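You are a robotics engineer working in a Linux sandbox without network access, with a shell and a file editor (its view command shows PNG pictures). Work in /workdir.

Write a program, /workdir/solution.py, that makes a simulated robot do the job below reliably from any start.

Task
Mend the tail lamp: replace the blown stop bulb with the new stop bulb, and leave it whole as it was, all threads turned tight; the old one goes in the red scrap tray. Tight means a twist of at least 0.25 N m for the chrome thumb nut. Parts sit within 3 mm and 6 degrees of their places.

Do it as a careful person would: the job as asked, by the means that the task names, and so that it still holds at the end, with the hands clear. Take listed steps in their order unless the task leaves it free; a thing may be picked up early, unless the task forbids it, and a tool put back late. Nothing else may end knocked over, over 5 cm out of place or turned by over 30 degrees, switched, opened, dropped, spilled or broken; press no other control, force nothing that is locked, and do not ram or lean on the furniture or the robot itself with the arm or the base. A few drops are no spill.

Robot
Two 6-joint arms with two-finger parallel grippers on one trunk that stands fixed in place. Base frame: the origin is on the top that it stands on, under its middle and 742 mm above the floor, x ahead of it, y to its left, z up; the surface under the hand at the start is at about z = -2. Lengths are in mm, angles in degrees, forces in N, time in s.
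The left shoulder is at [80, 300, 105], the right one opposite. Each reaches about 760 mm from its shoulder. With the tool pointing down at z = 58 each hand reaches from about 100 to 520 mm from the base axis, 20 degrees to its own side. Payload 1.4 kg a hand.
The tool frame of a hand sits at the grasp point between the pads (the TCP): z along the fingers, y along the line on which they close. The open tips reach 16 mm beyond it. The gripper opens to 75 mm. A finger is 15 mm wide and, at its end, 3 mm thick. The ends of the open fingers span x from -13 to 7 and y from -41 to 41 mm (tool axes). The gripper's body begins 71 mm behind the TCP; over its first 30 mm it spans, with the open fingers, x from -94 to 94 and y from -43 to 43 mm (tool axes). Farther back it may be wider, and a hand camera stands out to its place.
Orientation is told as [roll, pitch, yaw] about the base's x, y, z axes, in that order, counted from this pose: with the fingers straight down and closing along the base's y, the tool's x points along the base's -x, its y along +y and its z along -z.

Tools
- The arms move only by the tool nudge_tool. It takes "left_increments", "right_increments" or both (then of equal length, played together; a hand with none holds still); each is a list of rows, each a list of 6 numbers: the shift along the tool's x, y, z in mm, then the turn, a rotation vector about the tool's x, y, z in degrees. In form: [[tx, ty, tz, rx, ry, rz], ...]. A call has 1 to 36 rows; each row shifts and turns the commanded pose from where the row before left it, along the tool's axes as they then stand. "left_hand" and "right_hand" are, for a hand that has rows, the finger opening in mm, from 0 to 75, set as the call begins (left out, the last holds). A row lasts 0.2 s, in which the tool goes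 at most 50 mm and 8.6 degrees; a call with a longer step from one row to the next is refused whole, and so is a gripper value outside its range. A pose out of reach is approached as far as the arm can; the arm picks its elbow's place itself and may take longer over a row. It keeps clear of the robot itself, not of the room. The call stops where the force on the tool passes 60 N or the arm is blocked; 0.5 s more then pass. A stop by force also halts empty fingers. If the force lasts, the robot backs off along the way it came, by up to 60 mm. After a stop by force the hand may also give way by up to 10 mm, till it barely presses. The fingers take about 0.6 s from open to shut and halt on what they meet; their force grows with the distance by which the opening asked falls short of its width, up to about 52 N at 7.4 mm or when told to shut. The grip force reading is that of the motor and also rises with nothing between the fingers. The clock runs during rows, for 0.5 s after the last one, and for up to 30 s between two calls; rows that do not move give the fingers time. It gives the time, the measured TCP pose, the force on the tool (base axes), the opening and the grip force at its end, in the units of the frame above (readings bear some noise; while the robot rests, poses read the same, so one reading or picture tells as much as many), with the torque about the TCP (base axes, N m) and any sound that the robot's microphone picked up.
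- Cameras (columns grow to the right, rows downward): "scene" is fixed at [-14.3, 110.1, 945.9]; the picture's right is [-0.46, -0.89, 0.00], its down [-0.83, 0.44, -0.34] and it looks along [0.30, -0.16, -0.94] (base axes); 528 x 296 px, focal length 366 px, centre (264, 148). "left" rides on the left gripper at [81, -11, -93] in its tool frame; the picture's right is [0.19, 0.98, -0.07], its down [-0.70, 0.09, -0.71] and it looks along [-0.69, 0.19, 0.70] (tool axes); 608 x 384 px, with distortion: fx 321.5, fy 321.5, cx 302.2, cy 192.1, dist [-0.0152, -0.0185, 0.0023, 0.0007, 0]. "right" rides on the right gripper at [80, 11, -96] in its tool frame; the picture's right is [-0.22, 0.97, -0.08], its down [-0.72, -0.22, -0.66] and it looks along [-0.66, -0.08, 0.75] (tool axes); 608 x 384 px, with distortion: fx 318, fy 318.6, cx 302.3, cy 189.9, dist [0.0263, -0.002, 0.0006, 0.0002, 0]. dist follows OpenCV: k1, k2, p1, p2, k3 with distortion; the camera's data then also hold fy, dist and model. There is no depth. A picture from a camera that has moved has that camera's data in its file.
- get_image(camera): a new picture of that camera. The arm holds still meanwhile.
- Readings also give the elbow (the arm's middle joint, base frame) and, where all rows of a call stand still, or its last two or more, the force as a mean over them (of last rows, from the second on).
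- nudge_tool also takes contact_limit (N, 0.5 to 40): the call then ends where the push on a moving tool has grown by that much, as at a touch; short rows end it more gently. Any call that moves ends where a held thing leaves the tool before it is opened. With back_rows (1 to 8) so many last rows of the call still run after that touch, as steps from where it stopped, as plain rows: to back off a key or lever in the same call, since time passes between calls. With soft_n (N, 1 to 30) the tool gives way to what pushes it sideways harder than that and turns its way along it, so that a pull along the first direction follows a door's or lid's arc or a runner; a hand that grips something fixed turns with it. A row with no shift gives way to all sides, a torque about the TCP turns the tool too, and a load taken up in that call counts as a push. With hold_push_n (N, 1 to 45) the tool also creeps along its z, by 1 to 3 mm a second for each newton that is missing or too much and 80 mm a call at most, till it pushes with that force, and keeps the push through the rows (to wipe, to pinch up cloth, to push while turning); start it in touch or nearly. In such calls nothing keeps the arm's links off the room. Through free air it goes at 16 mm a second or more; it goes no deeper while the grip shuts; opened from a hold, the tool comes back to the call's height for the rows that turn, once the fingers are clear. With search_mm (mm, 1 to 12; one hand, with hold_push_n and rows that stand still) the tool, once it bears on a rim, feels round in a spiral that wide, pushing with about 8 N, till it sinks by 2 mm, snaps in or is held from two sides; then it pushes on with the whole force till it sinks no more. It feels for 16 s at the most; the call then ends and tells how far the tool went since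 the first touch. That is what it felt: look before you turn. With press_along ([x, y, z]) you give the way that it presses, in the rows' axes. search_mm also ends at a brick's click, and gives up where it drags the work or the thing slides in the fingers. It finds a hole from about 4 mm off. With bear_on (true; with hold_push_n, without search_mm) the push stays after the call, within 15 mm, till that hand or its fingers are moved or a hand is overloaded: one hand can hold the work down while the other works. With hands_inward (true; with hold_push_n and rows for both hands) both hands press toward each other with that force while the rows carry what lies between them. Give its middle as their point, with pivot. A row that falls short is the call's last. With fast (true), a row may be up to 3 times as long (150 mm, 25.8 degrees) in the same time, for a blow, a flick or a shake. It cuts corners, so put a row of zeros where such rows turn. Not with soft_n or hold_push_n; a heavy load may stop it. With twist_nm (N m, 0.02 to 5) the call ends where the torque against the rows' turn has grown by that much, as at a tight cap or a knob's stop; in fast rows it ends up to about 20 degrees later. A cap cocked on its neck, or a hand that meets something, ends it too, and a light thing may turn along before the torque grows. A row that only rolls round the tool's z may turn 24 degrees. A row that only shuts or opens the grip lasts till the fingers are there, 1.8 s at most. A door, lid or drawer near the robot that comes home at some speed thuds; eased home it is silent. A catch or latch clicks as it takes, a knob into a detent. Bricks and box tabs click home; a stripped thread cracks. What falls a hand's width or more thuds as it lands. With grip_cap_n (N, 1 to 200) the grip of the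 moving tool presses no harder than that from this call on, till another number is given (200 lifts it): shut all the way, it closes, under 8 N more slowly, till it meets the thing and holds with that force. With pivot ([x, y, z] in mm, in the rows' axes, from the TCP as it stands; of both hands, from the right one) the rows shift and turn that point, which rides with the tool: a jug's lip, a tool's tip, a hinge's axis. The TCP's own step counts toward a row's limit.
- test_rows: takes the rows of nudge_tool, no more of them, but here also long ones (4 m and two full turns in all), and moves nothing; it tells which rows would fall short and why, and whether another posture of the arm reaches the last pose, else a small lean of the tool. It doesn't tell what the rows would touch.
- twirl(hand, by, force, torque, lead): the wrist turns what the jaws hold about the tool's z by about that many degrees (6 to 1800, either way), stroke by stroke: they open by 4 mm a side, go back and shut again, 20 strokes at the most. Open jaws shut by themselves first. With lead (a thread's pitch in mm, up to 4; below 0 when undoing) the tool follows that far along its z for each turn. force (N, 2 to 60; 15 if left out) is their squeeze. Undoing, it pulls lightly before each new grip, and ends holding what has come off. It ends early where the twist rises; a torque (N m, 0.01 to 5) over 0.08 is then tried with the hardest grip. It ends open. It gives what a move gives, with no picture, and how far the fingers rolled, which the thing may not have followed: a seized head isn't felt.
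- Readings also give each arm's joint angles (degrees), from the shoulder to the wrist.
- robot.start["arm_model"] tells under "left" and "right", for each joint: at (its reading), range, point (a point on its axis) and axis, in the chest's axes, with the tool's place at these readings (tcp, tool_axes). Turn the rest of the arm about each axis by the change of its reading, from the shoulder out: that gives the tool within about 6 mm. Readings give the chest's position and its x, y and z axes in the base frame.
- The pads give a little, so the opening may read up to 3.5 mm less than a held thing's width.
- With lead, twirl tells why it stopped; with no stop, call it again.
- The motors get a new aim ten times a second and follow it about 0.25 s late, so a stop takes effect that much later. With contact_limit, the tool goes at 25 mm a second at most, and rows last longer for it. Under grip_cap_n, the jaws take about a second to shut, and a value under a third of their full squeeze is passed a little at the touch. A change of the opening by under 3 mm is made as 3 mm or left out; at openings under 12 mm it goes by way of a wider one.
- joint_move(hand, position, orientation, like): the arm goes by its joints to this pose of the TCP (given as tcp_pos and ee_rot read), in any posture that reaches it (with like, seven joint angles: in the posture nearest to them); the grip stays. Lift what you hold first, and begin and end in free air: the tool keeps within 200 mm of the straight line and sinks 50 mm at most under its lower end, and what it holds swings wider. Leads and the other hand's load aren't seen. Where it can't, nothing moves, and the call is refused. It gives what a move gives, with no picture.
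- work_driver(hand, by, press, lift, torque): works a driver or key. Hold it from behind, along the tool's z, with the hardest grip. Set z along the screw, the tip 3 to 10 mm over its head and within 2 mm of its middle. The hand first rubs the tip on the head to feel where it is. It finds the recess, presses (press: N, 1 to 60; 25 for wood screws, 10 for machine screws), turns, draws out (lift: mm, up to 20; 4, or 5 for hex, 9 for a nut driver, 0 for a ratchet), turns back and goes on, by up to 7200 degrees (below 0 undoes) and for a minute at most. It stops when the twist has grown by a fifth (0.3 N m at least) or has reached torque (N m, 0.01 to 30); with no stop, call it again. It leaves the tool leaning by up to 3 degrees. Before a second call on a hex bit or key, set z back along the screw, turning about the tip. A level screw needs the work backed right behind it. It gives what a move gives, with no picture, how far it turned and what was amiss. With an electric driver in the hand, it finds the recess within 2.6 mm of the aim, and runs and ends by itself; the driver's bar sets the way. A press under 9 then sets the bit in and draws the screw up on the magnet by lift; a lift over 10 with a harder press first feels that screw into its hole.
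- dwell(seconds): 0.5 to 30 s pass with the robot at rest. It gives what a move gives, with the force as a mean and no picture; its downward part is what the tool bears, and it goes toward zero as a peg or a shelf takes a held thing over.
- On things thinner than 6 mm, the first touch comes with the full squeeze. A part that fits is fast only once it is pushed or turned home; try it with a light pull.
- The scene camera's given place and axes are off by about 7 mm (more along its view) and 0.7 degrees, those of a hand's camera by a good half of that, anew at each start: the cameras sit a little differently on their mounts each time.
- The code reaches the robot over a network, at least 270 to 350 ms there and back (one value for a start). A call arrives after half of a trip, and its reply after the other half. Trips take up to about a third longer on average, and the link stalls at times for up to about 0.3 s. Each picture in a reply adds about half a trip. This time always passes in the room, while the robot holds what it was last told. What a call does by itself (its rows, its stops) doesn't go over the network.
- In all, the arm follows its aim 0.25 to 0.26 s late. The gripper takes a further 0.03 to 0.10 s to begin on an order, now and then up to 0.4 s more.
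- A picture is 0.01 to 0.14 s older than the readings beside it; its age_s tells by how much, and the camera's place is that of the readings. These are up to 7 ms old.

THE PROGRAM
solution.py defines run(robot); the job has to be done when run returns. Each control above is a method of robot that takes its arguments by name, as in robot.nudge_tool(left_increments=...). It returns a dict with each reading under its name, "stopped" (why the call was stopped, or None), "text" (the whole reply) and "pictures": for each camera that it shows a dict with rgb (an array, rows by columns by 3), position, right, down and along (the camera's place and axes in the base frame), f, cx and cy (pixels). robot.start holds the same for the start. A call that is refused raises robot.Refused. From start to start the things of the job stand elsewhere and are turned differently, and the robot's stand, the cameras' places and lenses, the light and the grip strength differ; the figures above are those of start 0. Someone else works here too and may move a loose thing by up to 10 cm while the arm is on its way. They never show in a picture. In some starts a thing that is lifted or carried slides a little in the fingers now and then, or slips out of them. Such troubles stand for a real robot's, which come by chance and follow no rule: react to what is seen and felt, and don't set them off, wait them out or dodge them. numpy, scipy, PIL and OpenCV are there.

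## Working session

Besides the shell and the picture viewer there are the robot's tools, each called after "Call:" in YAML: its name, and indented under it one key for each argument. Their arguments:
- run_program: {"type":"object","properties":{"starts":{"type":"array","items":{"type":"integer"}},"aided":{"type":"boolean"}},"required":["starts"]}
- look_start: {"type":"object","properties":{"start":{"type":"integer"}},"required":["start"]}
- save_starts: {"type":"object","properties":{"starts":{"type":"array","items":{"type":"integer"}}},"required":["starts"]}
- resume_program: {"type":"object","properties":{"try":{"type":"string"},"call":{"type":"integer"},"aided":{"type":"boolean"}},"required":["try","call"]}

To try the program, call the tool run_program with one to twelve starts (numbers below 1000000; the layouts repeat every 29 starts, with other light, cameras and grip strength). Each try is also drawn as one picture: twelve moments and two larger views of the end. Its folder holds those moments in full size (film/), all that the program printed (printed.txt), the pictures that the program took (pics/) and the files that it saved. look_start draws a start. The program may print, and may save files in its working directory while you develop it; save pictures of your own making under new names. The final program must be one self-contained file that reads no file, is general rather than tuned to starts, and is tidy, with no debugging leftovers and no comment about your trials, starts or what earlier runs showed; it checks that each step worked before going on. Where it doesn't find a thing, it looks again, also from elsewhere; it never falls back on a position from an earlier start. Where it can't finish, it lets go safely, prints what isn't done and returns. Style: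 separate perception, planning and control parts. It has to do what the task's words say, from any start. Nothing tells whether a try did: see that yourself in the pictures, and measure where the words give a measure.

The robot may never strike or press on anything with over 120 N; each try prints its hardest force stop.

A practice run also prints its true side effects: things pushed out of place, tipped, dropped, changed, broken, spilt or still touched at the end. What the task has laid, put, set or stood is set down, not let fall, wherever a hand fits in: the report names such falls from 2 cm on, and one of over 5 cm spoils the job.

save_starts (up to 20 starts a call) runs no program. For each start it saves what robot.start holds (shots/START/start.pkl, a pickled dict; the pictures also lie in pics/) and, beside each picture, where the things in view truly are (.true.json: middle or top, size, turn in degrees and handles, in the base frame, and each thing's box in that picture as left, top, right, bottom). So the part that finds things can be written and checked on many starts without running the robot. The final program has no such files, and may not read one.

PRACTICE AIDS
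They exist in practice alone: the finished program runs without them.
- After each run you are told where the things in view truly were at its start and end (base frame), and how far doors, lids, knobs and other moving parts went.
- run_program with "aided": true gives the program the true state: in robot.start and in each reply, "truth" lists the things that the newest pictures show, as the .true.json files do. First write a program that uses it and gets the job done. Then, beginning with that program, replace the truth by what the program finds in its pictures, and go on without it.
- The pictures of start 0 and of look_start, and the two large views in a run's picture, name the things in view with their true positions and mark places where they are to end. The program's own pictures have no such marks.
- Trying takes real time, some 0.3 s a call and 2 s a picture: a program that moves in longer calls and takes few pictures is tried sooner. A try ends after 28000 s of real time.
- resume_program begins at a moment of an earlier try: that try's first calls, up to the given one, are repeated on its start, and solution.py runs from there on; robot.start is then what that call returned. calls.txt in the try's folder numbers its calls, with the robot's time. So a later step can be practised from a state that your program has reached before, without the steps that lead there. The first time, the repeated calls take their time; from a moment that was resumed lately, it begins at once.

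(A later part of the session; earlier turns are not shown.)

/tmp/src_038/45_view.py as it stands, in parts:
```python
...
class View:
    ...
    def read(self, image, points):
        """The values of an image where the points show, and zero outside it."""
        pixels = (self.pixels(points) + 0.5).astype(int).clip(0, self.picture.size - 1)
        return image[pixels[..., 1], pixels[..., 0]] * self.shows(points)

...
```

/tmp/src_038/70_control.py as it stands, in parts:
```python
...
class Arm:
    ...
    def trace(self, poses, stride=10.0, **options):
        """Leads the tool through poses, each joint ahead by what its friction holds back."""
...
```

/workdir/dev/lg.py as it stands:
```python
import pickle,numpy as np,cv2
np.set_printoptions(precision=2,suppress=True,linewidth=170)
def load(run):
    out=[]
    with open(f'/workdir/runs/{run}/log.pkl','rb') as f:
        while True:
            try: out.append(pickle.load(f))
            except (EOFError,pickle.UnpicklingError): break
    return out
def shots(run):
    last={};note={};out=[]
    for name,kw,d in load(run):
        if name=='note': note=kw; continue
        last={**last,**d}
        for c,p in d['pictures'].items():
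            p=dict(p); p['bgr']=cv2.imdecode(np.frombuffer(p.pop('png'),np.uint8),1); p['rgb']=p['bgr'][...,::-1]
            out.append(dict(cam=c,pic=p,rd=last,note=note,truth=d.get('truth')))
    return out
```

```bash
cd /workdir && cat src/60_planning.py; ls runs/038_start242 runs/038_start242/film; cat dev/pm.py
```

```text
# ======================================================================
# Planning
# ======================================================================

REST = np.array([-55.0, -15, 106, 86, 90, 0])

# How a part is to be taken: by which arm, from which of its alike poses, with which grasp, and where to.
Carry = namedtuple("Carry", "cost side start grasp goals")


class Trouble(Exception):
    """A step did not work, or no way to do it was found."""


class NoWay(Trouble):
    """A hand can't get to where it should."""


@functools.lru_cache(maxsize=None)
def hand_balls(side, opening):
    """Balls (x, y, z, radius) that cover a hand and its camera, in the tool's axes."""
    balls = [(x, y, z, 22) for x, y, z in lattice((-72, -44, -14), (-21, 21), (-93, -125))]
    balls += [(-44, 0, -166, 36), (30, 0, -100, 14), (58, 0, -103, 15), (86, 17 if side == "right" else -17, -108, 16)]
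    balls += [(*point, 0) for point in lattice((-94, -74), np.linspace(-42, 42, 5), [-56])]
    for z, back, thick in ((16, -4, 3), (9, -9, 4), (2, -15, 5), (-5, -21, 6), (-13, -29, 7), (-20, -37, 10),
                           (-28, -46, 13), (-35, -55, 16), (-46, -80, 21), (-56, -96, 24)):
        across = np.outer([1, -1], [opening / 2, opening / 2 + thick]).ravel()
        balls += [(*point, 0) for point in lattice(np.linspace(7, back, 2 + (7 - back) // 16), across, [z])]
    return np.array(balls)


def way_length(postures):
    """About how many millimetres a hand goes through these postures, with a surcharge for each stop."""
    return np.sum(np.linalg.norm(np.diff(postures, axis=0) * [6, 6, 5, 3, 2.5, 1.8], axis=1) + 30)


class Stroke:
    """The arc through which one hand turns a nut, anticlockwise as yaws rise."""

    def __init__(self, nut, side, grasp, yaws):
        self.nut, self.side, self.grasp, self.yaws = nut, side, grasp, yaws

    def tool(self, yaw, height):
        return raised(self.nut.seat, height) @ turn(Z, yaw) @ self.grasp


class Planner:
    """Chooses postures, routes, grasps and places for one arm, while the other is at REST."""

    def __init__(self, bench):
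        self.bench, self.nominal = bench, {side: Linkage(side) for side in SIDES}
        self.shunned = {side: [] for side in SIDES}  # tool poses that a hand has failed to get to

    def linkage(self, side):
        return self.bench.calibration.linkages[side]

    def leeway(self, side, q):
        """How far a posture is from the joints' limits, from swinging into the mast and from a stretched elbow."""
        return min(self.linkage(side).leeway(q), 98 - q[0], (q[2] - 24) / 3)

    def gaps(self, side, q, opening, load=None, ignore=None):
        """How far each piece of the hand and of its load is from the nearest obstacle."""
        balls = hand_balls(side, round(opening))
        if load:
            balls = np.vstack([balls, np.pad(apply(load.in_hand, load.cloud()), ((0, 0), (0, 1)))])
        points = apply(self.linkage(side).tool_pose(q), balls[:, :3])
        idle = self.linkage(SIDES[side == "right"])
        rods = self.linkage(side).rods(q)[:2] + self.bench.mast() + [(a, b, r + 20) for a, b, r in idle.rods(REST)]
        gaps = [points[:, 2] + 4, self.bench.clutter.distance(points) + 1]
        gaps += [distance_to_rod(points, *r) - 3 for r in rods]
        gaps += [thing.distance(points) for thing in self.bench.things(but=ignore)]
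        # The robot keeps clear of itself by its readings, so these have to stay clear of the mast too.
        as_read = apply(self.bench.calibration.stand @ self.nominal[side].tool_pose(q), balls[:, :3])
        gaps.append(distance_to_rod(as_read, *self.bench.mast()[0]) + 2)
        return np.min(gaps, axis=0) - balls[:, 3]

    def effort(self, side, tools, opening, ignore=None, margin=0.0):
        """The cost of holding the tool at each of these poses; infinite if that can't be done."""
        postures = [self.linkage(side).joints_for(tool) for tool in tools]
        leeway = min(self.leeway(side, q) for q in postures)
        if leeway < 2.5:
            return np.inf
        cost, comfort = 30 / leeway, 12 + np.linalg.norm(hand_balls(side, round(opening))[:, :3], axis=1) / 10
        for q in postures:
            gaps = self.gaps(side, q, opening, ignore=ignore) - margin
            if gaps.min() < 0:
                return np.inf
            cost += 1.5 * np.linalg.norm(((comfort - gaps).clip(0) / 14) ** 2)
        return cost

    def handling(self, side, part, tool):
        """The cost of coming straight down to a part and leaving straight up; once it is held, less room will do."""
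        nearness = sum(np.exp(-np.sum(step_between(tool, bad) ** 2) / 25 ** 2) for bad in self.shunned[side])
        if nearness > 1.3:
            return np.inf
        margin = 0.0 if part.in_hand is None else -3.0
        return 40 * nearness + self.effort(side, [tool, raised(tool, part.RISE)], part.opening, part, margin)

    def lifted(self, side, q, height):
        """The posture with the fingers that much higher, pointing outward as far as the wrist needs."""
        linkage = self.linkage(side)
        tool = raised(linkage.tool_pose(q), height)
        across = unit(np.cross(tool[:3, 3] - linkage.foot[:3, 3], Z))
        postures = (linkage.joints_for(pose(turn(across, pitch)[:3, :3] @ tool[:3, :3], tool[:3, 3]))
                    for pitch in range(0, 50, 5))
        return next((p for p in postures if linkage.leeway(p) > 1), q)

    def route(self, side, start, goal, opening, load):
        """Postures to pass, the goal last."""
        def gap(q):
            return self.gaps(side, q, opening, load).min()

        def leg_cost(a, b):
            cost = way_length([a, b])
            for room in map(gap, np.linspace(a, b, int(cost / 14))):
                if room < needed:
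                    return np.inf
                cost += 3 * max(16 - room, 0) ** 2
            return cost

        def cheapest(routes):
            best, least = None, np.inf
            for route in routes:
                if way_length([start] + route) < least:
                    cost = sum(map(leg_cost, [start] + route, route))
                    best, least = (route, cost) if cost < least else (best, least)
            return best

        needed = min(3, gap(start) - 1.5, gap(goal) - 1.5)
        best = (cheapest(self.plain_routes(side, start, goal))
                or cheapest(itertools.islice(self.detours(side, start, goal, leg_cost), 12)))
        if best is None:
            raise NoWay("the hand has no free way")
        return best

    def plain_routes(self, side, start, goal):
        """Straight, over the top, or with the arm drawn in."""
        yield [goal]
        for height in (30, 65, 110):
            up, over = self.lifted(side, start, height), self.lifted(side, goal, height)
            yield from ([up, goal], [over, goal], [up, over, goal])
        drawn_in = [np.r_[q[0], 0, 80, 80, 90, q[5]] for q in (start, goal)]
        yield [self.lifted(side, start, 40), *drawn_in, self.lifted(side, goal, 40), goal]
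        yield [*drawn_in, goal]

    def detours(self, side, start, goal, leg_cost):
        """Routes through random postures, which are linked up from both ends."""
        rng, trees = np.random.default_rng(0), ([[start]], [[goal]])
        up, over = self.lifted(side, start, 40), self.lifted(side, goal, 40)
        postures = up + rng.uniform(-0.1, 1.1, (400, 1)) * (over - up)
        postures += rng.normal(0, [6, 14, 16, 14, 12, 35], postures.shape)
        for q in [up, over, *postures]:
            if self.leeway(side, q) > 1 and q[1] > -25 and leg_cost(q, q) < 400:
                nearest = [sorted(tree, key=lambda way: way_length([way[-1], q]))[:3] for tree in trees]
                links = [next((way for way in sorted(ways, key=len) if leg_cost(q, way[-1]) < np.inf), None)
                         for ways in nearest]
                for tree, link in zip(trees, links):
                    tree += [link + [q]] if link else []
                if all(links):
                    yield links[0][1:] + [q] + links[1][::-1]

    def viewpoint(self, side, point, thing, yaw=0):
        """The cost and the tool's pose for a clear look at a point, from about that side."""
        outward = heading(point - self.linkage(side).foot[:3, 3])
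        others = self.bench.bulk(but=thing)
        ways = itertools.product(range(-105, 106, 35), (-12, 8, 22, 36, 50), (65, 100, 150))
        choices = sorted((abs(turned - yaw) / 15 + abs(pitch - 8) / 8 + back / 25, turned, pitch, back + thing.STANDOFF)
                         for turned, pitch, back in ways)
        best = np.inf, None
        for cost, turned, pitch, back in choices:
            if cost >= best[0]:
                break
            tool = flat_pose(*point, outward) @ turn(Y, -pitch) @ turn(Z, turned) @ FINGERS_DOWN
            tool = tool @ shift(0.5 * back - 5, 0, -back)
            eye = apply(tool, self.bench.calibration.mounts[side][:3, 3])
            cost += max(angle_between(eye - point, Z) - 35, 0) / 4
            cost += 30 * others.hides(point + ring(18, corners=8), eye).mean()
            cost += 2 * self.effort(side, [tool], 75, margin=12)
            if cost < best[0]:
                best = cost, tool
        return best

    def destination(self, side, part, grasp, goals, limit=np.inf):
        """The cost and the best of the goals, which are poses with costs, for a part held in that grasp."""
        best = np.inf, None
        for goal, cost in sorted(goals, key=lambda choice: choice[1]):
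            if cost >= min(best[0], limit):
                break
            cost += self.handling(side, part, goal @ grasp)
            if cost < best[0]:
                best = cost, goal
        return best

    def direct_carry(self, part, start, goals, seating, endings=None):
        """The best way to take a part at start to one of the goals in one go. endings keeps costs for reuse."""
        best, endings = Carry(np.inf, None, None, None, goals), {} if endings is None else endings
        grasps = sorted((g for g in part.grasps() if g[2] or not seating), key=lambda g: g[1])
        for (number, (grasp, own, _)), side in itertools.product(enumerate(grasps), SIDES):
            if own + endings.get((number, side), 0) >= best.cost:
                continue
            cost, place = self.destination(side, part, grasp, [(p, own) for p in part.alike(start)], best.cost)
            if cost < best.cost:
                if (number, side) not in endings:
                    endings[number, side] = self.destination(side, part, grasp, goals)[0]
                if cost + endings[number, side] < best.cost:
                    best = Carry(cost + endings[number, side], side, place, grasp, goals)
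        return best

    def carry(self, part, goals, seating):
        """As direct_carry; where that fails, the goals are places from which it will work, or just other places."""
        def choices():
            yield goals, seating
            yield self.stopovers(part, goals, seating), False
            tilted = [turn(axis, tilt) for tilt in (25, 45, 90, 105) for axis in (Y, -Y)] + [pose(part.pose[:3, :3])]
            for rest in [part.lying()] + [part.resting(rotation) for rotation in tilted if part.TUMBLES]:
                spots = self.spots(part, goals[0][0], rest=rest)
                yield [spot for spot in spots if distance(spot[0], part.pose) > 60], False

        for choice in choices():
            carry = self.direct_carry(part, part.pose, *choice)
            if carry.side:
                return carry
        raise Trouble(f"the {part.name} can't be reached")

    def stopovers(self, part, goals, seating):
        """Places on the bench from which the part can be taken to the goals, even if it rolls a little."""
        endings, spots = {}, []
        for spot, cost in self.spots(part, goals[0][0], apart=70, count=14):
            for way in (9, -9):
                if cost < np.inf:
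                    rolled = spot @ shift(y=way) @ turn(spot[2, :3], way)
                    cost += self.direct_carry(part, rolled, goals, seating, endings).cost / 2
            spots.append((spot, cost))
        return [spot for spot in spots if spot[1] < np.inf]

    def spots(self, part, near, reserved=(), apart=25, count=30, rest=None):
        """Poses with costs in which the part can be put by on the bare bench, clear of the reserved points."""
        floor = self.bench.clutter.floor
        room = [self.bench.clutter.room(floor) - 5]
        room += [thing.distance(floor + 3 * Z) - thing.ELBOW_ROOM for thing in self.bench.things(but=part)]
        posts = self.bench.mast()[:1] + [self.linkage(side).rods(REST)[0] for side in SIDES]
        room += [distance_to_rod(floor, *post) - 35 for post in posts]
        room += [np.linalg.norm((floor - point)[..., :2], axis=2) - 10 for point in reserved]
        room = np.min(room, axis=0)
        middles = floor[(room > 20) & (floor[..., 0] > 95)]
        reach = np.min([np.linalg.norm((middles - self.linkage(s).foot[:3, 3])[:, :2], axis=1) for s in SIDES], axis=0)
        spots, lying = [], part.lying() if rest is None else rest
        for yaw in range(0, 360, 15 if part.WAYS == 1 else 30):
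            rest = turn(Z, heading(part.seat[:3, 0]) + yaw) @ lying
            least = self.bench.clutter.look_up(room, middles[:, None] + apply(rest, part.cloud())).min(1)
            costs = (np.linalg.norm((middles - near[:3, 3])[:, :2], axis=1) / 40 + (40 - least).clip(0) ** 2 / 60
                     + (np.abs(reach - 290) - 80).clip(0) / 15 + np.where(least < 12, np.inf, 0))
            for _ in range(count):
                if costs.min(initial=np.inf) == np.inf:
                    break
                middle = middles[costs.argmin()]
                spots.append((shift(*middle) @ rest, costs.min()))
                costs[np.linalg.norm(middles - middle, axis=1) < apart] = np.inf
        return spots

    def spots_as_held(self, part, near):
        """As spots, and at a higher cost also tilted, for a part that may lie askew in the fingers."""
        tilts = (0, 20, 45, 70, 90, 135, 180) if part.TUMBLES else (0, -20, -45, -60) if part.WAYS > 1 else (0, 8)
        tilts += tuple(-tilt for tilt in tilts[1:] if part.WAYS == 1)
        return [(spot, cost + abs(tilt)) for tilt in tilts
                for spot, cost in self.spots(part, near, count=15, rest=part.resting(turn(Y, tilt) @ part.lying()))]

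    @staticmethod
    def places_in(tray, part):
        """Poses with costs in which the part can be let go in the middle of the tray."""
        return [(flat_pose(*tray.pose[:2, 3], tray.FLOOR, yaw) @ shift(8) @ setting, cost)
                for setting, cost in part.settings() for yaw in range(0, 360, 20)]

    def stroke(self, nut):
        """The longest easy arc in which a hand can turn the nut."""
        best, least = None, np.inf
        for (grasp, own, _), side in itertools.product(nut.grasps(), SIDES):
            costs = np.tile([self.handling(side, nut, nut.seat @ turn(Z, yaw) @ grasp) for yaw in range(0, 360, 10)], 2)
            for first, count in itertools.product(range(36), range(3, 21)):
                cost = 3 * own + costs[first:first + count + 1].max() + 200 / count
                if cost < least:
                    yaws = np.linspace(first, first + count, 2 + int(count / 0.72)) * 10
                    best, least = Stroke(nut, side, grasp, yaws), cost
        if best is None:
            raise Trouble(f"no hand can turn the {nut.name}")
        return best


runs/038_start242:
calls.txt
film
film.png
hunt345.pkl
hunt353.pkl
log.pkl
pics
printed.txt
solution.py
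step1.pkl
step10.pkl
step11.pkl
step2.pkl
step3.pkl
step4.pkl
step5.pkl
step6.pkl
step7.pkl
step8.pkl
step9.pkl
trace.txt

runs/038_start242/film:
00_0s.png
01_29s.png
02_87s.png
03_171s.png
04_264s.png
05_388s.png
06_607s.png
07_847s.png
08_1107s.png
09_1300s.png
10_1523s.png
11_1703s.png
import sys,glob
from PIL import Image,ImageDraw
run,cols,scale=sys.argv[1],int(sys.argv[2]),float(sys.argv[3])
ims=[]
for a in sys.argv[4:]:
    n,*crop=a.split(':')
    f=glob.glob(f'/workdir/runs/{run}/pics/{int(n):03d}_*.png')[0]
    im=Image.open(f).convert('RGB')
    if crop: im=im.crop(tuple(map(int,crop[0].split(','))))
    im=im.resize((int(im.width*scale),int(im.height*scale)),Image.LANCZOS)
    ImageDraw.Draw(im).text((3,3),n,fill=(255,255,0)); ims.append(im)
w=max(i.width for i in ims);h=max(i.height for i in ims)
o=Image.new('RGB',(w*cols,h*((len(ims)+cols-1)//cols)))
for k,i in enumerate(ims): o.paste(i,(k%cols*w,k//cols*h))
o.save('/workdir/dev/m.png')
```

```bash
cd /workdir && ls runs/038_start242/pics | sed -n '/^39[5-9]\|^4[01]/p'; python3 dev/pm.py 038_start242 2 1.2 398 401 404 416; grep -n "^ *40[2-7]" runs/038_start242/calls.txt | cut -c1-400; grep "#406 " runs/038_start242/trace.txt | cut -c1-900
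```

```text
396_right.json
396_right.png
398_right.json
398_right.png
400_right.json
400_right.png
403_right.json
403_right.png
405_right.json
405_right.png
407_right.json
407_right.png
409_right.json
409_right.png
412_right.json
412_right.png
402:402 1129.8 s nudge_tool
403:403 1131.5 s nudge_tool
404:404 1131.8 s get_image
405:405 1136.5 s nudge_tool
406:406 1138.8 s nudge_tool
407:407 1142.0 s nudge_tool
  #406 nudge right=10 t=1138.8 [ 215.5 -205.3   64.3] [  1.5   9.5 -89. ] [-2.8 -3.1  5.9] w 37.5 0.1 >> stops so far: 1, the hardest at 66 N / stopped in row 7 (right hand): the force on the tool passed its limit at 66 N (the readings are from after the stop); the commanded pose is now the measured oneTraceback (most recent call last):
  File "/workdir/dev/pm.py", line 7, in <module>
    f=glob.glob(f'/workdir/runs/{run}/pics/{int(n):03d}_*.png')[0]
      ~~~~~~~~~~~~~~~~~~~~~~~~~~~~~~~~~~~~~~~~~~~~~~~~~~~~~~~~~^^^
IndexError: list index out of range
```

View /workdir/dev/m.png

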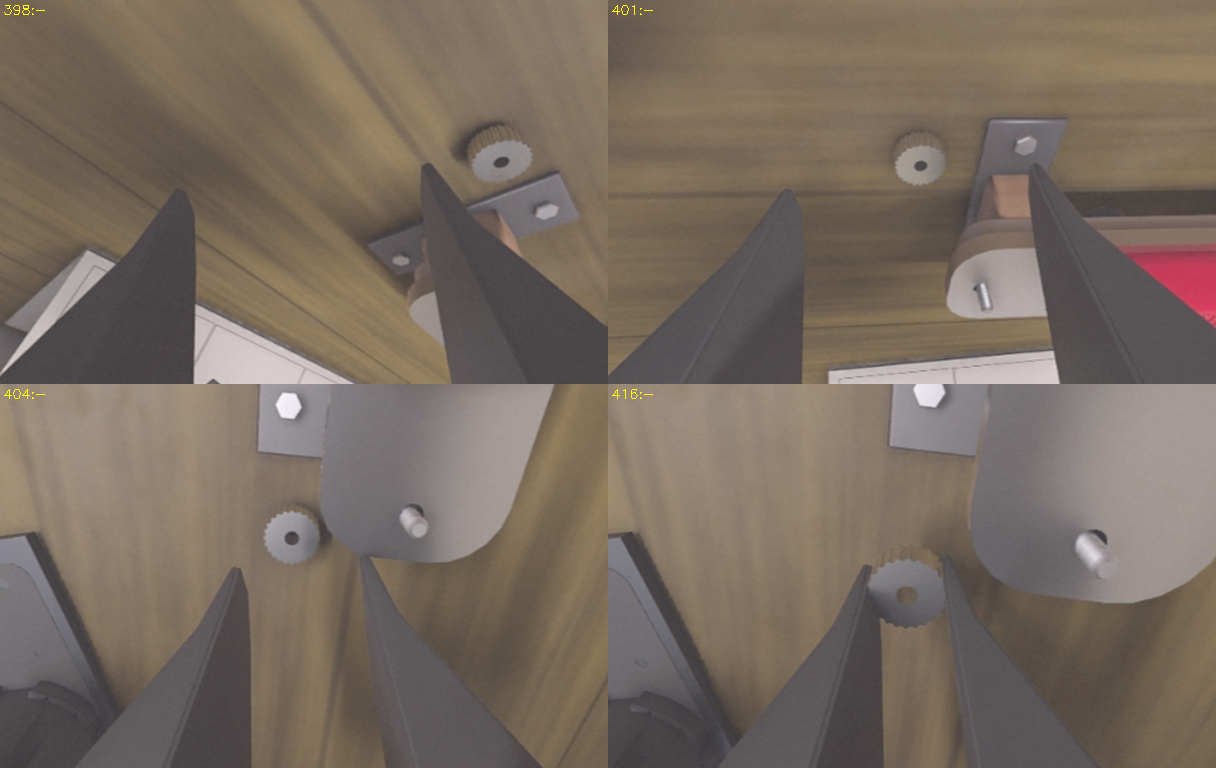

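```bash
cd /workdir && timeout 300 python3 dev/o.py 038_start242 2 1.2 608x384 398:- 401:- 404:- 416:- 2>&1 | tail -3
```

```text
(no output)
```

View /workdir/dev/m.png

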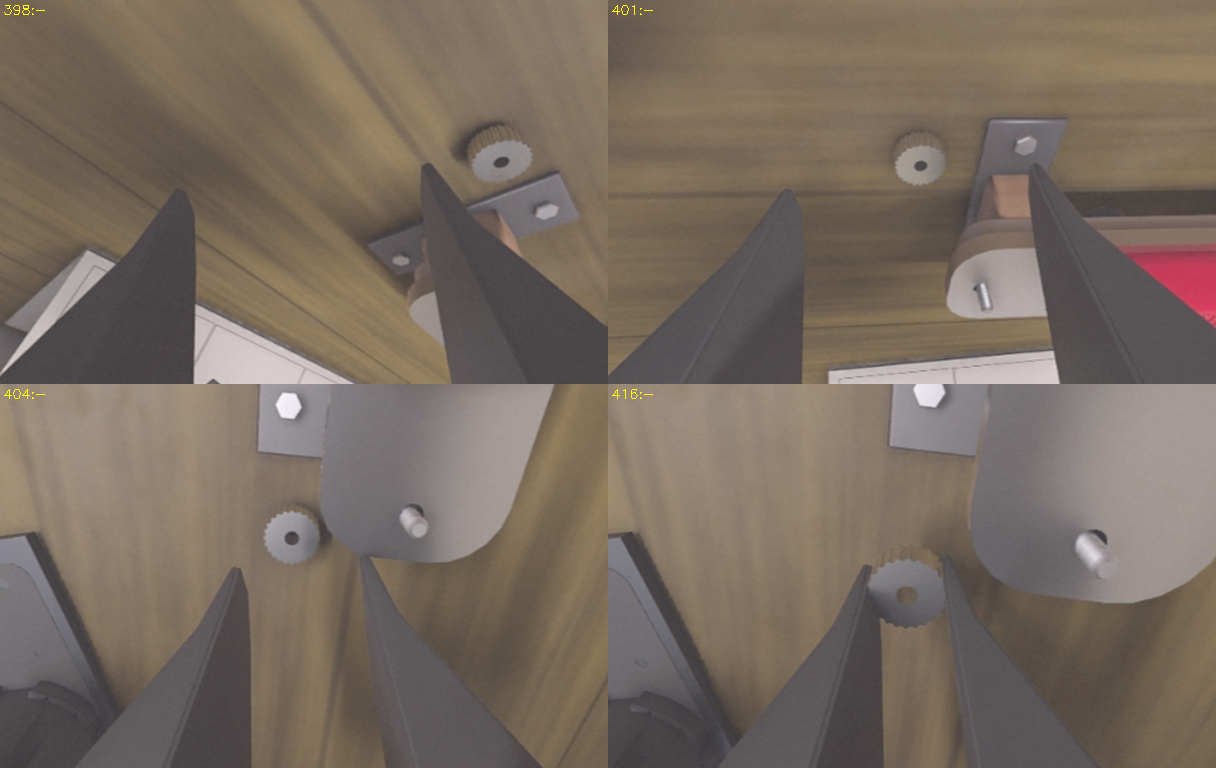

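```bash
cd /workdir && cat > dev/f1.py <<'EOF'
import re,glob,numpy as np,collections
rows=[]
for f in sorted(glob.glob('/workdir/runs/03[2-8]_start*/trace.txt')):
    L=open(f).read().split('\n'); step=''
    for i,l in enumerate(L):
        if l.startswith('STEP'): step=l.split()[1]
        m=re.match(r'\s+#(\d+) nudge (.*?) t=\S+ \[(.*?)\] \[(.*?)\] \[(.*?)\] w (\S+) (\S+)',l)
        if m:
            F=np.array(m.group(5).split(),float)
            nxt=L[i+1] if i+1<len(L) else ''
            kind='look' if 'get_i' in nxt else 'settled' if 'settled' in nxt else 'open' if float(m.group(7))<2 else 'grip'
            rows.append((f.split('/')[3],int(m.group(1)),step,kind,np.linalg.norm(F),F,m.group(2),m.group(3)))
for k in ('look','settled','open','grip'):
    v=np.array([r[4] for r in rows if r[3]==k]); print(k,len(v),np.percentile(v,[50,90,99,99.9,100]).round(1))
for k in ('look','settled','open'):
    print(k)
    for r in sorted([r for r in rows if r[3]==k],key=lambda r:-r[4])[:12]: print('  ',r[0],r[1],'step',r[2],r[5],r[6],'|',r[7])
EOF
python3 dev/f1.py
```

```text
look 3276 [ 2.   3.6  6.   9.1 19.9]
settled 3291 [ 1.9  3.5  5.4  8.7 20.6]
open 5969 [ 1.8  3.3  5.2  7.2 43. ]
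grip 8370 [ 2.2  4.8 19.6 32.3 37.2]
look
   038_start242 403 step 9 [-3.9 -7.1 18.2] right=4 right_hand=37.86 |  223.6 -205.2   62.1
   036_start219 459 step 8 [-1.3 -3.9 18.7] right=2 | 276.9  -5.5  93.8
   036_start219 475 step 8 [ 1.  -1.1 17.3] right=3 | 276.9 -10.4  91.1
   036_start219 434 step 8 [1.1 1.3 9.3] right=2 | 277.   -4.4  97.1
   034_start209 203 step 4 [-1.4 -7.  -4.3] right=1 | 172.2 128.6 132.6
   037_start224 304 step 5 [-3.6  7.1 -2. ] left=11 |  305.4 -221.2  125.9
   033_start177 353 step 7 [-0.9  7.8 -2.1] left=5 left_hand=67.14 | 121.8 -96.6  69.6
   033_start188 205 step 3 [-1.  -0.3 -7.9] right=2 | 283.2 -37.8 108.7
   033_start188 254 step 5 [-2.  -7.5 -1.7] right=7 | 302.9 139.6  69.5
   038_start236 292 step 6 [-4.2 -6.5 -1.3] right=7 right_hand=36.61 | 352.3   1.   53.4
   038_start236 301 step 6 [5.1 5.7 1.4] right=1 | 350.5   4.3  52.8
   032_start159 247 step 5 [-1.5 -7.4 -1.8] right=7 | 301.4 142.2  67.8
settled
   038_start236 248 step 4 [ 0.9 -0.5 20.6] right=4 |  237.  -445.4   32.7
   036_start219 464 step 8 [ 0.9  0.2 18.4] right=3 | 277.1  -9.3  92.2
   036_start219 439 step 8 [-2.3 -4.  16.9] right=3 | 276.9  -5.8  94.7
   033_start180 367 step 7 [2.  8.2 2.7] right=3 | 173.  130.5 129.5
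   036_start219 427 step 8 [0.7 1.  8.2] right=3 | 276.2  -4.4  97.7
   034_start215 294 step 6 [ 3.  -0.3  7. ] right=2 |   92.4 -126.5   14.7
   037_start228 338 step 8 [-3.9  2.6 -5.6] left=4 | 304.3  63.1 113.1
   038_start240 290 step 6 [ 3.5 -0.5  6.3] right=2 | 318.6 -84.8  13.1
   037_start226 183 step 4 [-2.6  6.  -2.6] left=3 | 285.6 -61.3 116. 
   033_start202 437 step 9 [-2.8 -1.9  6. ] right=3 | 151.7 -20.8  53.2
   038_start242 571 step 10 [ 5.2 -4.3  1.3] left=29 | 320.1  34.9  71.1
   033_start188 212 step 3 [-0.6 -0.6 -6.8] right=4 | 153.8 -39.   19.7
open
   038_start242 405 step 9 [-11.1 -16.6  38.1] right=11 |  221.7 -205.3   59.1
   037_start229 229 step 5 [-4.1 -9.7 -3. ] right=5 | 311.4 230.9 182.6
   038_start236 317 step 6 [-1.4 -3.2  7.4] contact_limit=10 right=7 |  156.1 -179.4   11.9
   038_start242 238 step 6 [-5.9 -4.  -3.5] right=14 right_hand=35.88 | 351.3 -61.9 162.5
   034_start215 292 step 6 [ 2.3 -1.8  7.1] right=2 |   92.1 -126.5   14.7
   038_start242 579 step 10 [ 5.8 -4.   1.9] left=27 | 320.8  32.2  68.8
   038_start242 406 step 9 [-2.8 -3.1  5.9] right=10 |  215.5 -205.3   64.3
   034_start215 293 step 6 [3.4 1.1 5.9] right=2 |   92.3 -126.4   14.7
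   033_start188 196 step 3 [-4.1 -4.9 -2.4] right=2 | 285.3 -38.3 115.3
   034_start202 60 step 1 [ 5.9 -3.2  1.1] left=28 | 347.5 150.3  81.4
   032_start164 372 step 7 [-4.2  2.3 -4.8] right=5 right_hand=75.0 |  430.4 -549.6  203.2
   034_start215 290 step 6 [ 1.8 -1.3  6.2] contact_limit=10 right=6 |   92.1 -126.8   14.9
```

```bash
cd /workdir && cat src/80_job.py src/50_bench.py
```

```text
# ======================================================================
# The job
# ======================================================================

class Repair(Worker):
    """Takes the lamp apart, changes the bulb and puts it together again. Twists are in N m, grips in N."""

    SNUG, TIGHT_ENOUGH, TIGHT = 0.2, 0.29, 0.35
    FIRM_GRIP, HARDEST_GRIP = 40, 200
    ATTEMPTS = 7

    # ------------------------------------------------------------------ turning nuts

    def come_to_nut(self, stroke, yaw):
        nut, arm = stroke.nut, self.arms[stroke.side]
        seen = self.bench.height_in_seat(nut, self.come_over(arm, stroke.tool(yaw, 0), nut), nut.height)
        height = nut.height if seen is None else np.clip(seen, 0, nut.landing)
        self.descend(arm, stroke.tool(yaw, height), nut.RISE - height)
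        return arm, height

    def grip_nut(self, stroke, yaw, height, force=None):
        arm, nut = self.arms[stroke.side], stroke.nut
        nut.pose = raised(nut.seat, height)
        arm.settle(stroke.tool(yaw, height), 1.5, 3)
        self.clasp(arm, nut, force)

    def wind_back(self, stroke, yaws, height):
        arm = self.arms[stroke.side]
        arm.set_fingers(stroke.nut.opening)
        arm.trace([stroke.tool(yaw, height) for yaw in yaws], 30)

    def unscrew(self, nut):
        """Turns a nut until a light pull lifts it; ends holding it."""
        stroke = self.planner.stroke(nut)
        yaws, share = stroke.yaws, np.ptp(stroke.yaws) / 360
        arm, height = self.come_to_nut(stroke, yaws[0])
        for _ in range(int(12 / share)):
            self.grip_nut(stroke, yaws[0], height, self.HARDEST_GRIP if height < 1.5 else None)
            height = min(height + share * nut.PITCH, 0.85 * nut.landing)
            arm.trace([stroke.tool(yaw, height) for yaw in yaws[1:]], 30, bearing=True, rest=1)
            if height > 0.54 * nut.landing and arm.tug():
                nut.pose = arm.pose @ inverse(stroke.grasp)
                arm.take_up(nut)
                arm.line(stroke.tool(yaws[-1], nut.RISE), 5, rest=1)
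                self.look(arm)
                return arm
            self.wind_back(stroke, yaws[-2::-1], height)
        arm.line(stroke.tool(yaws[0], nut.RISE))
        raise Trouble(f"the {nut.name} does not come off")

    def turn_down(self, stroke, height, twist, yaws, stride, push=0.0, force=None):
        """One clockwise stroke; tells whether the nut withstood it with that twist."""
        arm = self.arms[stroke.side]
        self.grip_nut(stroke, yaws[0], height, force)
        reply = arm.trace([stroke.tool(yaw, height - push) for yaw in yaws[1:]], stride, bearing=True, twist_nm=twist)
        reached = np.argmin([angle_between(stroke.tool(yaw, 0)[:3, 1], arm.pose[:3, 1]) for yaw in yaws])
        if push and not reply["stopped"]:
            arm.ease()
        self.wind_back(stroke, yaws[reached::-1], height)
        return bool(reply["stopped"])

    def screw_down(self, nut):
        """Turns a nut until it withstands the full twist, and sees that it is down on its seat."""
        stroke = self.planner.stroke(nut)
        yaws, share = stroke.yaws[::-1], np.ptp(stroke.yaws) / 360
        arm, height = self.come_to_nut(stroke, yaws[0])
        twists, tight = itertools.chain([self.TIGHT] * 2, itertools.repeat(self.TIGHT_ENOUGH)), False
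        for _ in range(int(12 / share)):
            if self.turn_down(stroke, height, self.SNUG, yaws, 30, push=4.0 * (height > 0.58 * nut.landing)):
                tight = self.turn_down(stroke, height, next(twists), yaws[:10], 2.5, force=self.HARDEST_GRIP)
                if tight:
                    break
            height = max(height - share * nut.PITCH, 0)
        arm.line(stroke.tool(yaws[0], nut.RISE), rest=1)
        self.check_seat(nut, 0, nut.landing)
        if not tight or nut.height > self.LEEWAY:
            self.take_off(nut)
            raise Trouble(f"the {nut.name} does not run down its thread")

    # ------------------------------------------------------------------ steps

    def take_stock(self):
        self.survey()
        for thing in (self.bench.tray, self.bench.lamp.new_bulb):
            self.views.append(self.find(thing))
        self.bench.map_clutter(self.views)

    def spots_for(self, part):
        """Places to put a part by that leave room for the surround and for the work on the socket."""
        lamp, reserved = self.bench.lamp, []
        if lamp.surround.seated and part is not lamp.surround:
            spots = self.planner.spots(lamp.surround, lamp.surround.seat)
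            carry = self.planner.carry(lamp.surround, spots, False)
            _, spot = self.planner.destination(carry.side, lamp.surround, carry.grasp, spots)
            reserved = apply(spot, lamp.surround.cloud())
        if part is lamp.lens:
            reserved = apply(part.seat, np.vstack([ring(radius) for radius in (60, 90, 120)]))
        return self.planner.spots(part, part.seat, reserved)

    def take_off(self, part):
        if not part.seated:
            self.locate(part)
        if part.seated or part.perched:
            spots = self.spots_for(part)
            self.put_by(self.unscrew(part) if isinstance(part, Nut) and part.seated else self.fetch(part, spots), spots)

    def is_scrapped(self):
        tray = self.bench.tray
        if tray.holds_bulb(self.find(tray)):
            return True
        views = (self.look_at(tray.pose[:3, 3], tray, yaw=yaw) for yaw in (-90, 90))
        return any(view and tray.holds_bulb(view) for view in views)

    def put_in_tray(self, arm):
        """Looks for the tray anew each time; once that has been done thrice, its colour needn't show from above."""
        tray, part = self.bench.tray, arm.load
        for tries in range(6):
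            self.find(tray)
            goal, view = self.hover(arm, self.planner.places_in(tray, part))
            if (tries > 1 or self.bench.search(tray, view).has_colour(tray.pose)) and self.set_down(arm, goal):
                return
        raise Trouble(f"the {part.name} can't be laid in the tray")

    def scrap(self, bulb):
        tray = self.bench.tray
        if bulb.seated or distance(bulb.pose, tray.pose) > 100 or not self.is_scrapped():
            if not bulb.seated:
                self.locate(bulb)
            self.put_in_tray(self.fetch(bulb, self.planner.places_in(tray, bulb)))
            if not self.is_scrapped():
                raise Trouble(f"the {bulb.name} does not show in the tray")
        bulb.pose = None

    def press_home(self, bulb):
        """Pushes a bulb down, harder each time, until it withstands a light pull."""
        arm = self.pick(bulb, self.planner.carry(bulb, [(place, 0.0) for place in bulb.alike(bulb.seat)], True),
                        self.FIRM_GRIP)
        start = arm.pose
        for force in (34, 41, 48):
            arm.bear_down(force)
            loose = arm.tug()
            if not loose:
                break
            arm.line(start, 3, bearing=True)
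        self.release(arm)
        self.check_seat(bulb, 0, bulb.landing if loose else 0.7)
        if loose:
            raise Trouble(f"the {bulb.name} does not hold in its socket")

    def put_on(self, part):
        if not part.seated:
            self.locate(part)
        if not part.seated:
            self.seat(part)
        if isinstance(part, Bulb):
            self.press_home(part)
        elif isinstance(part, Nut):
            self.screw_down(part)

    def steps(self):
        yield "find the lamp, the tray and the new bulb", self.take_stock
        lamp = self.bench.lamp
        covers = [lamp.lens, lamp.surround] + lamp.nuts
        plan = [("take off", self.take_off, part) for part in covers[::-1]]
        plan += [("scrap", self.scrap, lamp.old_bulb), ("put in", self.put_on, lamp.new_bulb)]
        plan += [("put back", self.put_on, part) for part in covers]
        for verb, action, part in plan:
            yield f"{verb} the {part.name}", functools.partial(action, part)
        yield "draw the hands back", functools.partial(self.engage, None)

    def recover(self):
        arm = self.busy
        if arm and arm.load:
            self.put_by(arm, self.planner.spots_as_held(arm.load, arm.pose))

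    def unload(self):
        """Lowers what a hand holds onto whatever is under it."""
        arm = self.busy
        if arm and arm.load:
            place = arm.pose @ arm.load.in_hand
            bottom = raised(arm.pose, -arm.load.lowest(place))
            for _ in range(3):
                arm.line(bottom, 3, contact_limit=4)
            self.release(arm)

    def give_up(self):
        """Lays down what a hand still holds and draws the hands back, as far as that can be done."""
        for step in (self.recover, self.recover, self.unload, functools.partial(self.engage, None)):
            with contextlib.suppress(Trouble):
                step()

    def attempt(self, action):
        for tries_left in reversed(range(self.ATTEMPTS)):
            try:
                self.recover()
                return action()
            except Trouble:
                if not tries_left:
                    raise

    def run(self):
        for name, action in self.steps():
            try:
                self.attempt(action)
            except Trouble as trouble:
                self.give_up()
                print(f"Not done: {name}, and what follows it ({trouble}).")
                return


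def run(robot):
    Repair(robot).run()
# ======================================================================
# Perception: all that is known of the bench
# ======================================================================

class Bench:
    """Keeps track of the hands, the lamp, the loose things and the clutter, picture by picture."""

    def __init__(self, mounts, lamp):
        self.calibration = Calibration(mounts, lamp)
        self.lamp, self.tray = Lamp(self.calibration.lamp), Tray("scrap tray")
        self.colours, self.clutter = {}, None

    def things(self, but=None):
        """The things whose places are known, other than what a hand holds."""
        return [thing for thing in [self.lamp.housing, self.tray] + self.lamp.parts
                if thing is not but and thing.pose is not None and thing.in_hand is None]

    def bulk(self, but=None, margin=0.0):
        return sum((thing.bulk(margin).at(thing.pose) for thing in self.things(but)), Shape())

    def mast(self):
        """The camera mast between the arms, as rods."""
        foot, collar, top = apply(self.calibration.stand, [[-10, 0, 0], [-10, 0, 48], [-30, 0, 500]])
        return [(foot, collar, 56), (collar, top, 30)]

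    def scene_view(self, picture, joints):
        """The fixed camera's view, set right by where it shows the lamp."""
        view = View("scene", picture, self.calibration.stand @ picture.stated)
        fit = view.fit(self.lamp.shape(), self.lamp.housing.pose, [15, 15, 0.01, 0.01, 0.01, 1])
        if fit.match > 0.3:
            view.camera = self.lamp.housing.pose @ inverse(fit.place)
        rods = self.mast() + [r for side in SIDES for r in self.calibration.linkages[side].rods(joints[side])]
        view.robot = sum((rod(a, b, radius + 10) for a, b, radius in rods), Shape()).at(inverse(view.camera))
        return view

    def hand_view(self, side, picture, joints, opening, load):
        linkages, mount = self.calibration.linkages, self.calibration.mounts[side]
        camera = linkages[side].tool_pose(joints[side]) @ mount
        hand = hand_bulk(opening) + (load.bulk(1.5).at(load.in_hand) if load else Shape())
        rods = self.mast() + [r for s in SIDES for r in linkages[s].rods(joints[s])[:2 if s == side else 4]]
        body = sum((rod(*r) for r in rods if distance_to_rod(camera[:3, 3], *r) > 25), Shape())
        return View(side, picture, camera, hand.at(inverse(mount)) + body.at(inverse(camera)), joints[side])

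    def fit_lamp(self, view):
        return Fit(view.picture, self.lamp.shape(), *self.calibration.expect(view.name, view.joints), view.robot)

    def sight(self, view):
        """Learns what it can from the lamp in a hand's view; returns the tool's present play."""
        fit, play = self.fit_lamp(view), np.zeros(6)
        if fit.count > 60 and fit.match > 0.31 + 10 / fit.count:
            play = self.calibration.add(view.name, view.joints, fit)
            self.lamp.resize(self.calibration.size)
        self.place_camera(view, play)
        return play

    def place_camera(self, view, play=np.zeros(6)):
        tool = self.calibration.linkages[view.name].tool_pose(view.joints) @ from_step(play)
        view.camera = tool @ self.calibration.mounts[view.name]

    def calibrate(self, views):
        """Takes in the first views, the plainest one first."""
        fits = [self.fit_lamp(view) for view in views]
        for index in np.argsort([(0.35 - fit.match) * fit.count for fit in fits]):
            self.sight(views[index])
        for view in views:
            self.place_camera(view)

    def learn_colours(self, views):
        for name in {view.name for view in views}:
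            self.colours[name] = BenchColour([view for view in views if view.name == name], self.bulk())

    def map_clutter(self, views):
        self.clutter = Clutter(views, self.colours, self.bulk(margin=3), self.calibration.stand, self.calibration.lamp)

    def note(self, thing, place, view):
        """Takes in where a view shows a thing, and what else it shows of the bench."""
        thing.turn_up(place)
        self.clutter.fill_in(view, self.colours[view.name], self.bulk(margin=3))

    def search(self, thing, view):
        others = self.bulk(but=thing, margin=1) + self.clutter.leaflet
        return Search(view, thing, self.colours[view.name].bare(view), others)

    def leads(self, thing, views):
        """Points where the views show something like the thing, the likeliest first."""
        found = [c for view in views for c in self.search(thing, view).candidates((200, 0), 640)]
        leads = []
        while found:
            best, _ = max(found, key=lambda c: sum(score ** 3 for place, score in found if distance(place, c[0]) < 30))
            leads.append(best[:3, 3])
            found = [c for c in found if distance(c[0], best) > 50]
        return leads

    def follow_load(self, part, view, opening):
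        """Finds how a part lies in the fingers now; tells whether it was seen."""
        tool = view.camera @ inverse(self.calibration.mounts[view.name])
        view = View(view.name, view.picture, view.camera, hand_bulk(opening).at(inverse(view.camera) @ tool))
        pads = inverse(part.in_hand) @ shift(z=9)
        fits = [view.fit(part.shape, tool @ part.in_hand, part.steadied(spread_about(pads, np.multiply(part.SLACK, k))),
                         self.bulk()) for k in (1, [3, 1, 3, 1, 4, 1])]
        best = fits[1] if fits[1].merit > fits[0].merit + 0.06 else fits[0]
        if best.sure:
            part.in_hand = inverse(tool) @ best.pose
        return best.sure

    def height_in_seat(self, part, view, expected):
        """How far above its seat a part is seen, square over it; None if it isn't seen so."""
        spread = part.steadied(np.diag(part.PLAY))
        fit = view.fit(part.shape, raised(part.seat, expected), spread, self.bulk(but=part))
        offset = step_between(part.seat, fit.pose)
        square = np.linalg.norm(offset[:2]) < 2.8 and np.linalg.norm(offset[3:]) < 5
        return offset[2] if fit.sure and square and self.search(part, view).has_colour(fit.pose) else None

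    def hunt(self, part, views):
        """The pose of a part that has fallen on the lamp, by its edges in several views; or None."""
        others = self.lamp.shape().at(self.lamp.housing.pose).blank()
        others += self.lamp.amber_lens.bulk(1).at(self.lamp.amber_lens.pose)
        wide, tight = (part.steadied(spread_about(shift(*part.middle), np.repeat(sigmas, 3)))
                       for sigmas in ((8, 9 - part.SPAN / 25), (0.9, 1.5)))
        fits = [view.fit(part.shape, guess, wide, others, 2)
                for view, guess in zip(itertools.cycle(views), part.mishaps(300))]
        searches = [self.search(part, view) for view in views]

        def possible(place):
            gaps = np.min([thing.distance(apply(place, part.cloud())) for thing in self.things(but=part)], axis=0)
            return np.mean(gaps < 0) < 0.3 and all(search.has_colour(place) for search in searches)

        best, most, tried = None, 15.0 * len(views), []
        for fit in sorted(fits, key=lambda fit: -fit.evidence):
            marks = apply(fit.pose, [part.middle, part.middle + 20 * Z])
            if len(tried) == 30 or any(np.abs(marks - other).max() < 3 for other in tried):
                continue
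            tried.append(marks)
            for second in views:
                place = second.fit(part.shape, fit.pose, np.hstack([2 * fit.doubt, tight]), others, 2).pose
                again = [view.fit(part.shape, place, tight, others, 1) for view in views]
                evidence = sum(f.evidence for f in again if f.count)
                if evidence > max(most, 0.18 * sum(f.count + 10 for f in again)) and possible(place):
                    best, most = place, evidence
        return best

    def is_bare(self, view, points):
        """Whether nothing shows on the bench at those of the points that are in sight."""
        valid = view.uncovered(self.bulk(margin=2))
        covered = view.read(valid * self.colours[view.name].covered(view), points)
        return (covered > 0.7).sum() < 3 + 0.01 * len(points)
```

```bash
cd /workdir && awk '/#240 /{on=1} /#262 /{on=0} on' runs/038_start236/trace.txt | cut -c1-150; cat dev/ed.py
```

```text
  #240 nudge right=15 t=715.2 [248.  -69.5 115.3] [-1.2  0.3 95.3] [ 1.2  1.3 -1.6] w 43.7 15.8 
  #241 nudge right=1 t=716.2 [247.2 -69.4 119. ] [-1.5  0.4 95.2] [-1.4 -0.6 -1.7] w 43.7 16.1 
  #242 get_i camera=right 
sight 242 right m0.72/168 play [ 0.07 -0.72 -0.52 -0.41 -0.25  0.17] size 258.5 z 2.8
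inhand red lens [(0.63, 183), (0.62, 183)] [ 1.12  0.33  0.97  0.35 -1.27 -0.06]  ERR [ 0.5 -0.8  3. ] ttilt 0
  #243 nudge right=23 t=724.5 [ 235.5 -442.9   91.4] [ -0.9   0.  -24.4] [ 2.  -0.1 -0.1] w 43.7 16.4 
  #244 nudge right=3 t=726.0 [ 235.7 -442.8   63. ] [ -0.9  -0.7 -24.8] [-0.6 -0.6  0.2] w 43.7 15.7 
  #245 get_i camera=right 
sight 245 right m0.00/0 play [0. 0. 0. 0. 0. 0.] size 258.5 z 2.8
inhand red lens [(0.64, 181), (0.64, 180)] [-0.35  0.07 -0.31  0.13  0.79 -0.17]  ERR [1.3 0.4 2.7] ttilt 1
hover red lens [ 240. -440.    0.] tilt 0.0 yaw 154.0 q [-36.   0. 118.  60.  91. -12.]
  #246 nudge right=6 t=729.4 [ 235.9 -444.9   39.9] [ -0.9  -0.5 -25.1] [ 1.6 -1.2 11.4] w 44.0 16.8 
  #247 nudge right=6 t=731.4 [ 237.3 -444.6   33.7] [ -0.8  -0.8 -24.8] [ 1.3 -2.  15.6] w 44.0 17.5 
  #248 nudge right=4 t=733.1 [ 237.  -445.4   32.7] [ -0.8  -0.7 -24.9] [ 0.9 -0.5 20.6] w 44.0 17.2 
  settled [ 3.81 -0.11  4.43  0.22  1.   -0.17]
  #249 nudge contact_limit=4 right=14 t=734.7 [ 235.4 -443.7   35.2] [ -0.5  -0.3 -25. ] [-0.1 -0.1  2. ] w 44.0 16.6 >> stopped in row 4 (right hand)
  #250 nudge contact_limit=4 right=15 t=736.5 [ 235.  -443.2   35.4] [ -0.5  -0.2 -25. ] [-0.6  0.4  0.2] w 44.0 17.3 >> stopped in row 5 (right hand)
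  #251 nudge contact_limit=4 right=15 t=738.5 [ 237.6 -445.6   34. ] [ -0.8  -0.9 -25.1] [0.2 0.8 0.5] w 44.0 17.3 >> stopped in row 6 (right hand): t
  #252 nudge right=4 t=740.1 [ 233.2 -444.1   64.5] [ -1.1  -0.2 -25.2] [-1.2  1.6 -2.4] w 44.0 16.6 
  #253 nudge right=5 t=742.3 [ 303.8 -443.3   64.8] [ -0.8  -1.1 -39.8] [-2.5  0.6 -1.7] w 44.0 16.6 
  #254 get_i camera=right 
sight 254 right m0.00/0 play [0. 0. 0. 0. 0. 0.] size 258.5 z 2.8
inhand red lens [(0.38, 178), (0.51, 173)] [-6.78 -0.71  6.63 -1.33 -2.28  0.07]  ERR [ 4.2 -0.9  8.6] ttilt 24
hover red lens [ 310. -440.    0.] tilt 0.0 yaw 139.0 q [-31.  12. 104.  62.  91.   9.]
  #255 nudge right=8 t=746.0 [ 298.4 -437.4   26. ] [ -2.3  -2.3 -40.3] [ 0.4 -1.1  5.7] w 44.0 16.6 
  #256 nudge right=4 t=747.7 [ 297.  -437.2   21.1] [ -2.5  -2.5 -40. ] [1.  0.4 5.9] w 44.0 16.6 
  #257 nudge right=3 t=749.2 [ 297.2 -437.3   21.1] [ -2.5  -2.5 -39.8] [-2.5  1.3  3.8] w 44.0 16.4 
  settled [-1.75  0.38  0.96 -0.21 -0.16 -0.04]
  #258 nudge contact_limit=4 right=13 t=750.7 [ 295.1 -436.7   21.4] [ -2.6  -2.1 -39.8] [-0.2  0.7  2.1] w 44.0 16.7 >> stopped in row 3 (right hand)
  #259 nudge contact_limit=4 right=12 t=752.7 [ 298.3 -438.1   20.9] [ -2.5  -2.9 -39.8] [ 0.3 -0.2  0. ] w 44.0 16.5 >> stopped in row 6 (right hand)
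  #260 nudge contact_limit=4 right=11 t=754.4 [ 298.7 -438.8   20.8] [ -2.5  -3.1 -39.9] [0.9 0.5 0.2] w 44.0 16.5 >> stopped in row 4 (right hand): t
release red lens [ 309.9 -440.8   10.6] tilt 0.5 yaw 138.9 vs seat [  63.47 -367.42  -38.66]
  #261 nudge right=1 right_hand=64.73 t=755.7 [ 298.7 -438.8   20.8] [ -2.5  -3.1 -39.9] [ 0.6 -0.3 -0.5] w 65.0 0.1 
import glob
def rep(old,new,count=1):
    hits=[f for f in glob.glob('/workdir/src/*.py')+['/workdir/dev/hook.py'] if old in open(f).read()]
    assert len(hits)==1,(hits,old[:80]); s=open(hits[0]).read(); assert count==0 or s.count(old)==count,(s.count(old),old[:80]); open(hits[0],'w').write(s.replace(old,new))
def between(a,b,new):
    "replace from the start of a up to (not including) b"
    hits=[f for f in glob.glob('/workdir/src/*.py') if a in open(f).read()]
    assert len(hits)==1,(hits,a); s=open(hits[0]).read(); assert s.count(a)==1,a; i=s.index(a); j=s.index(b,i+len(a)) if b else len(s); open(hits[0],'w').write(s[:i]+new+s[j:])
```

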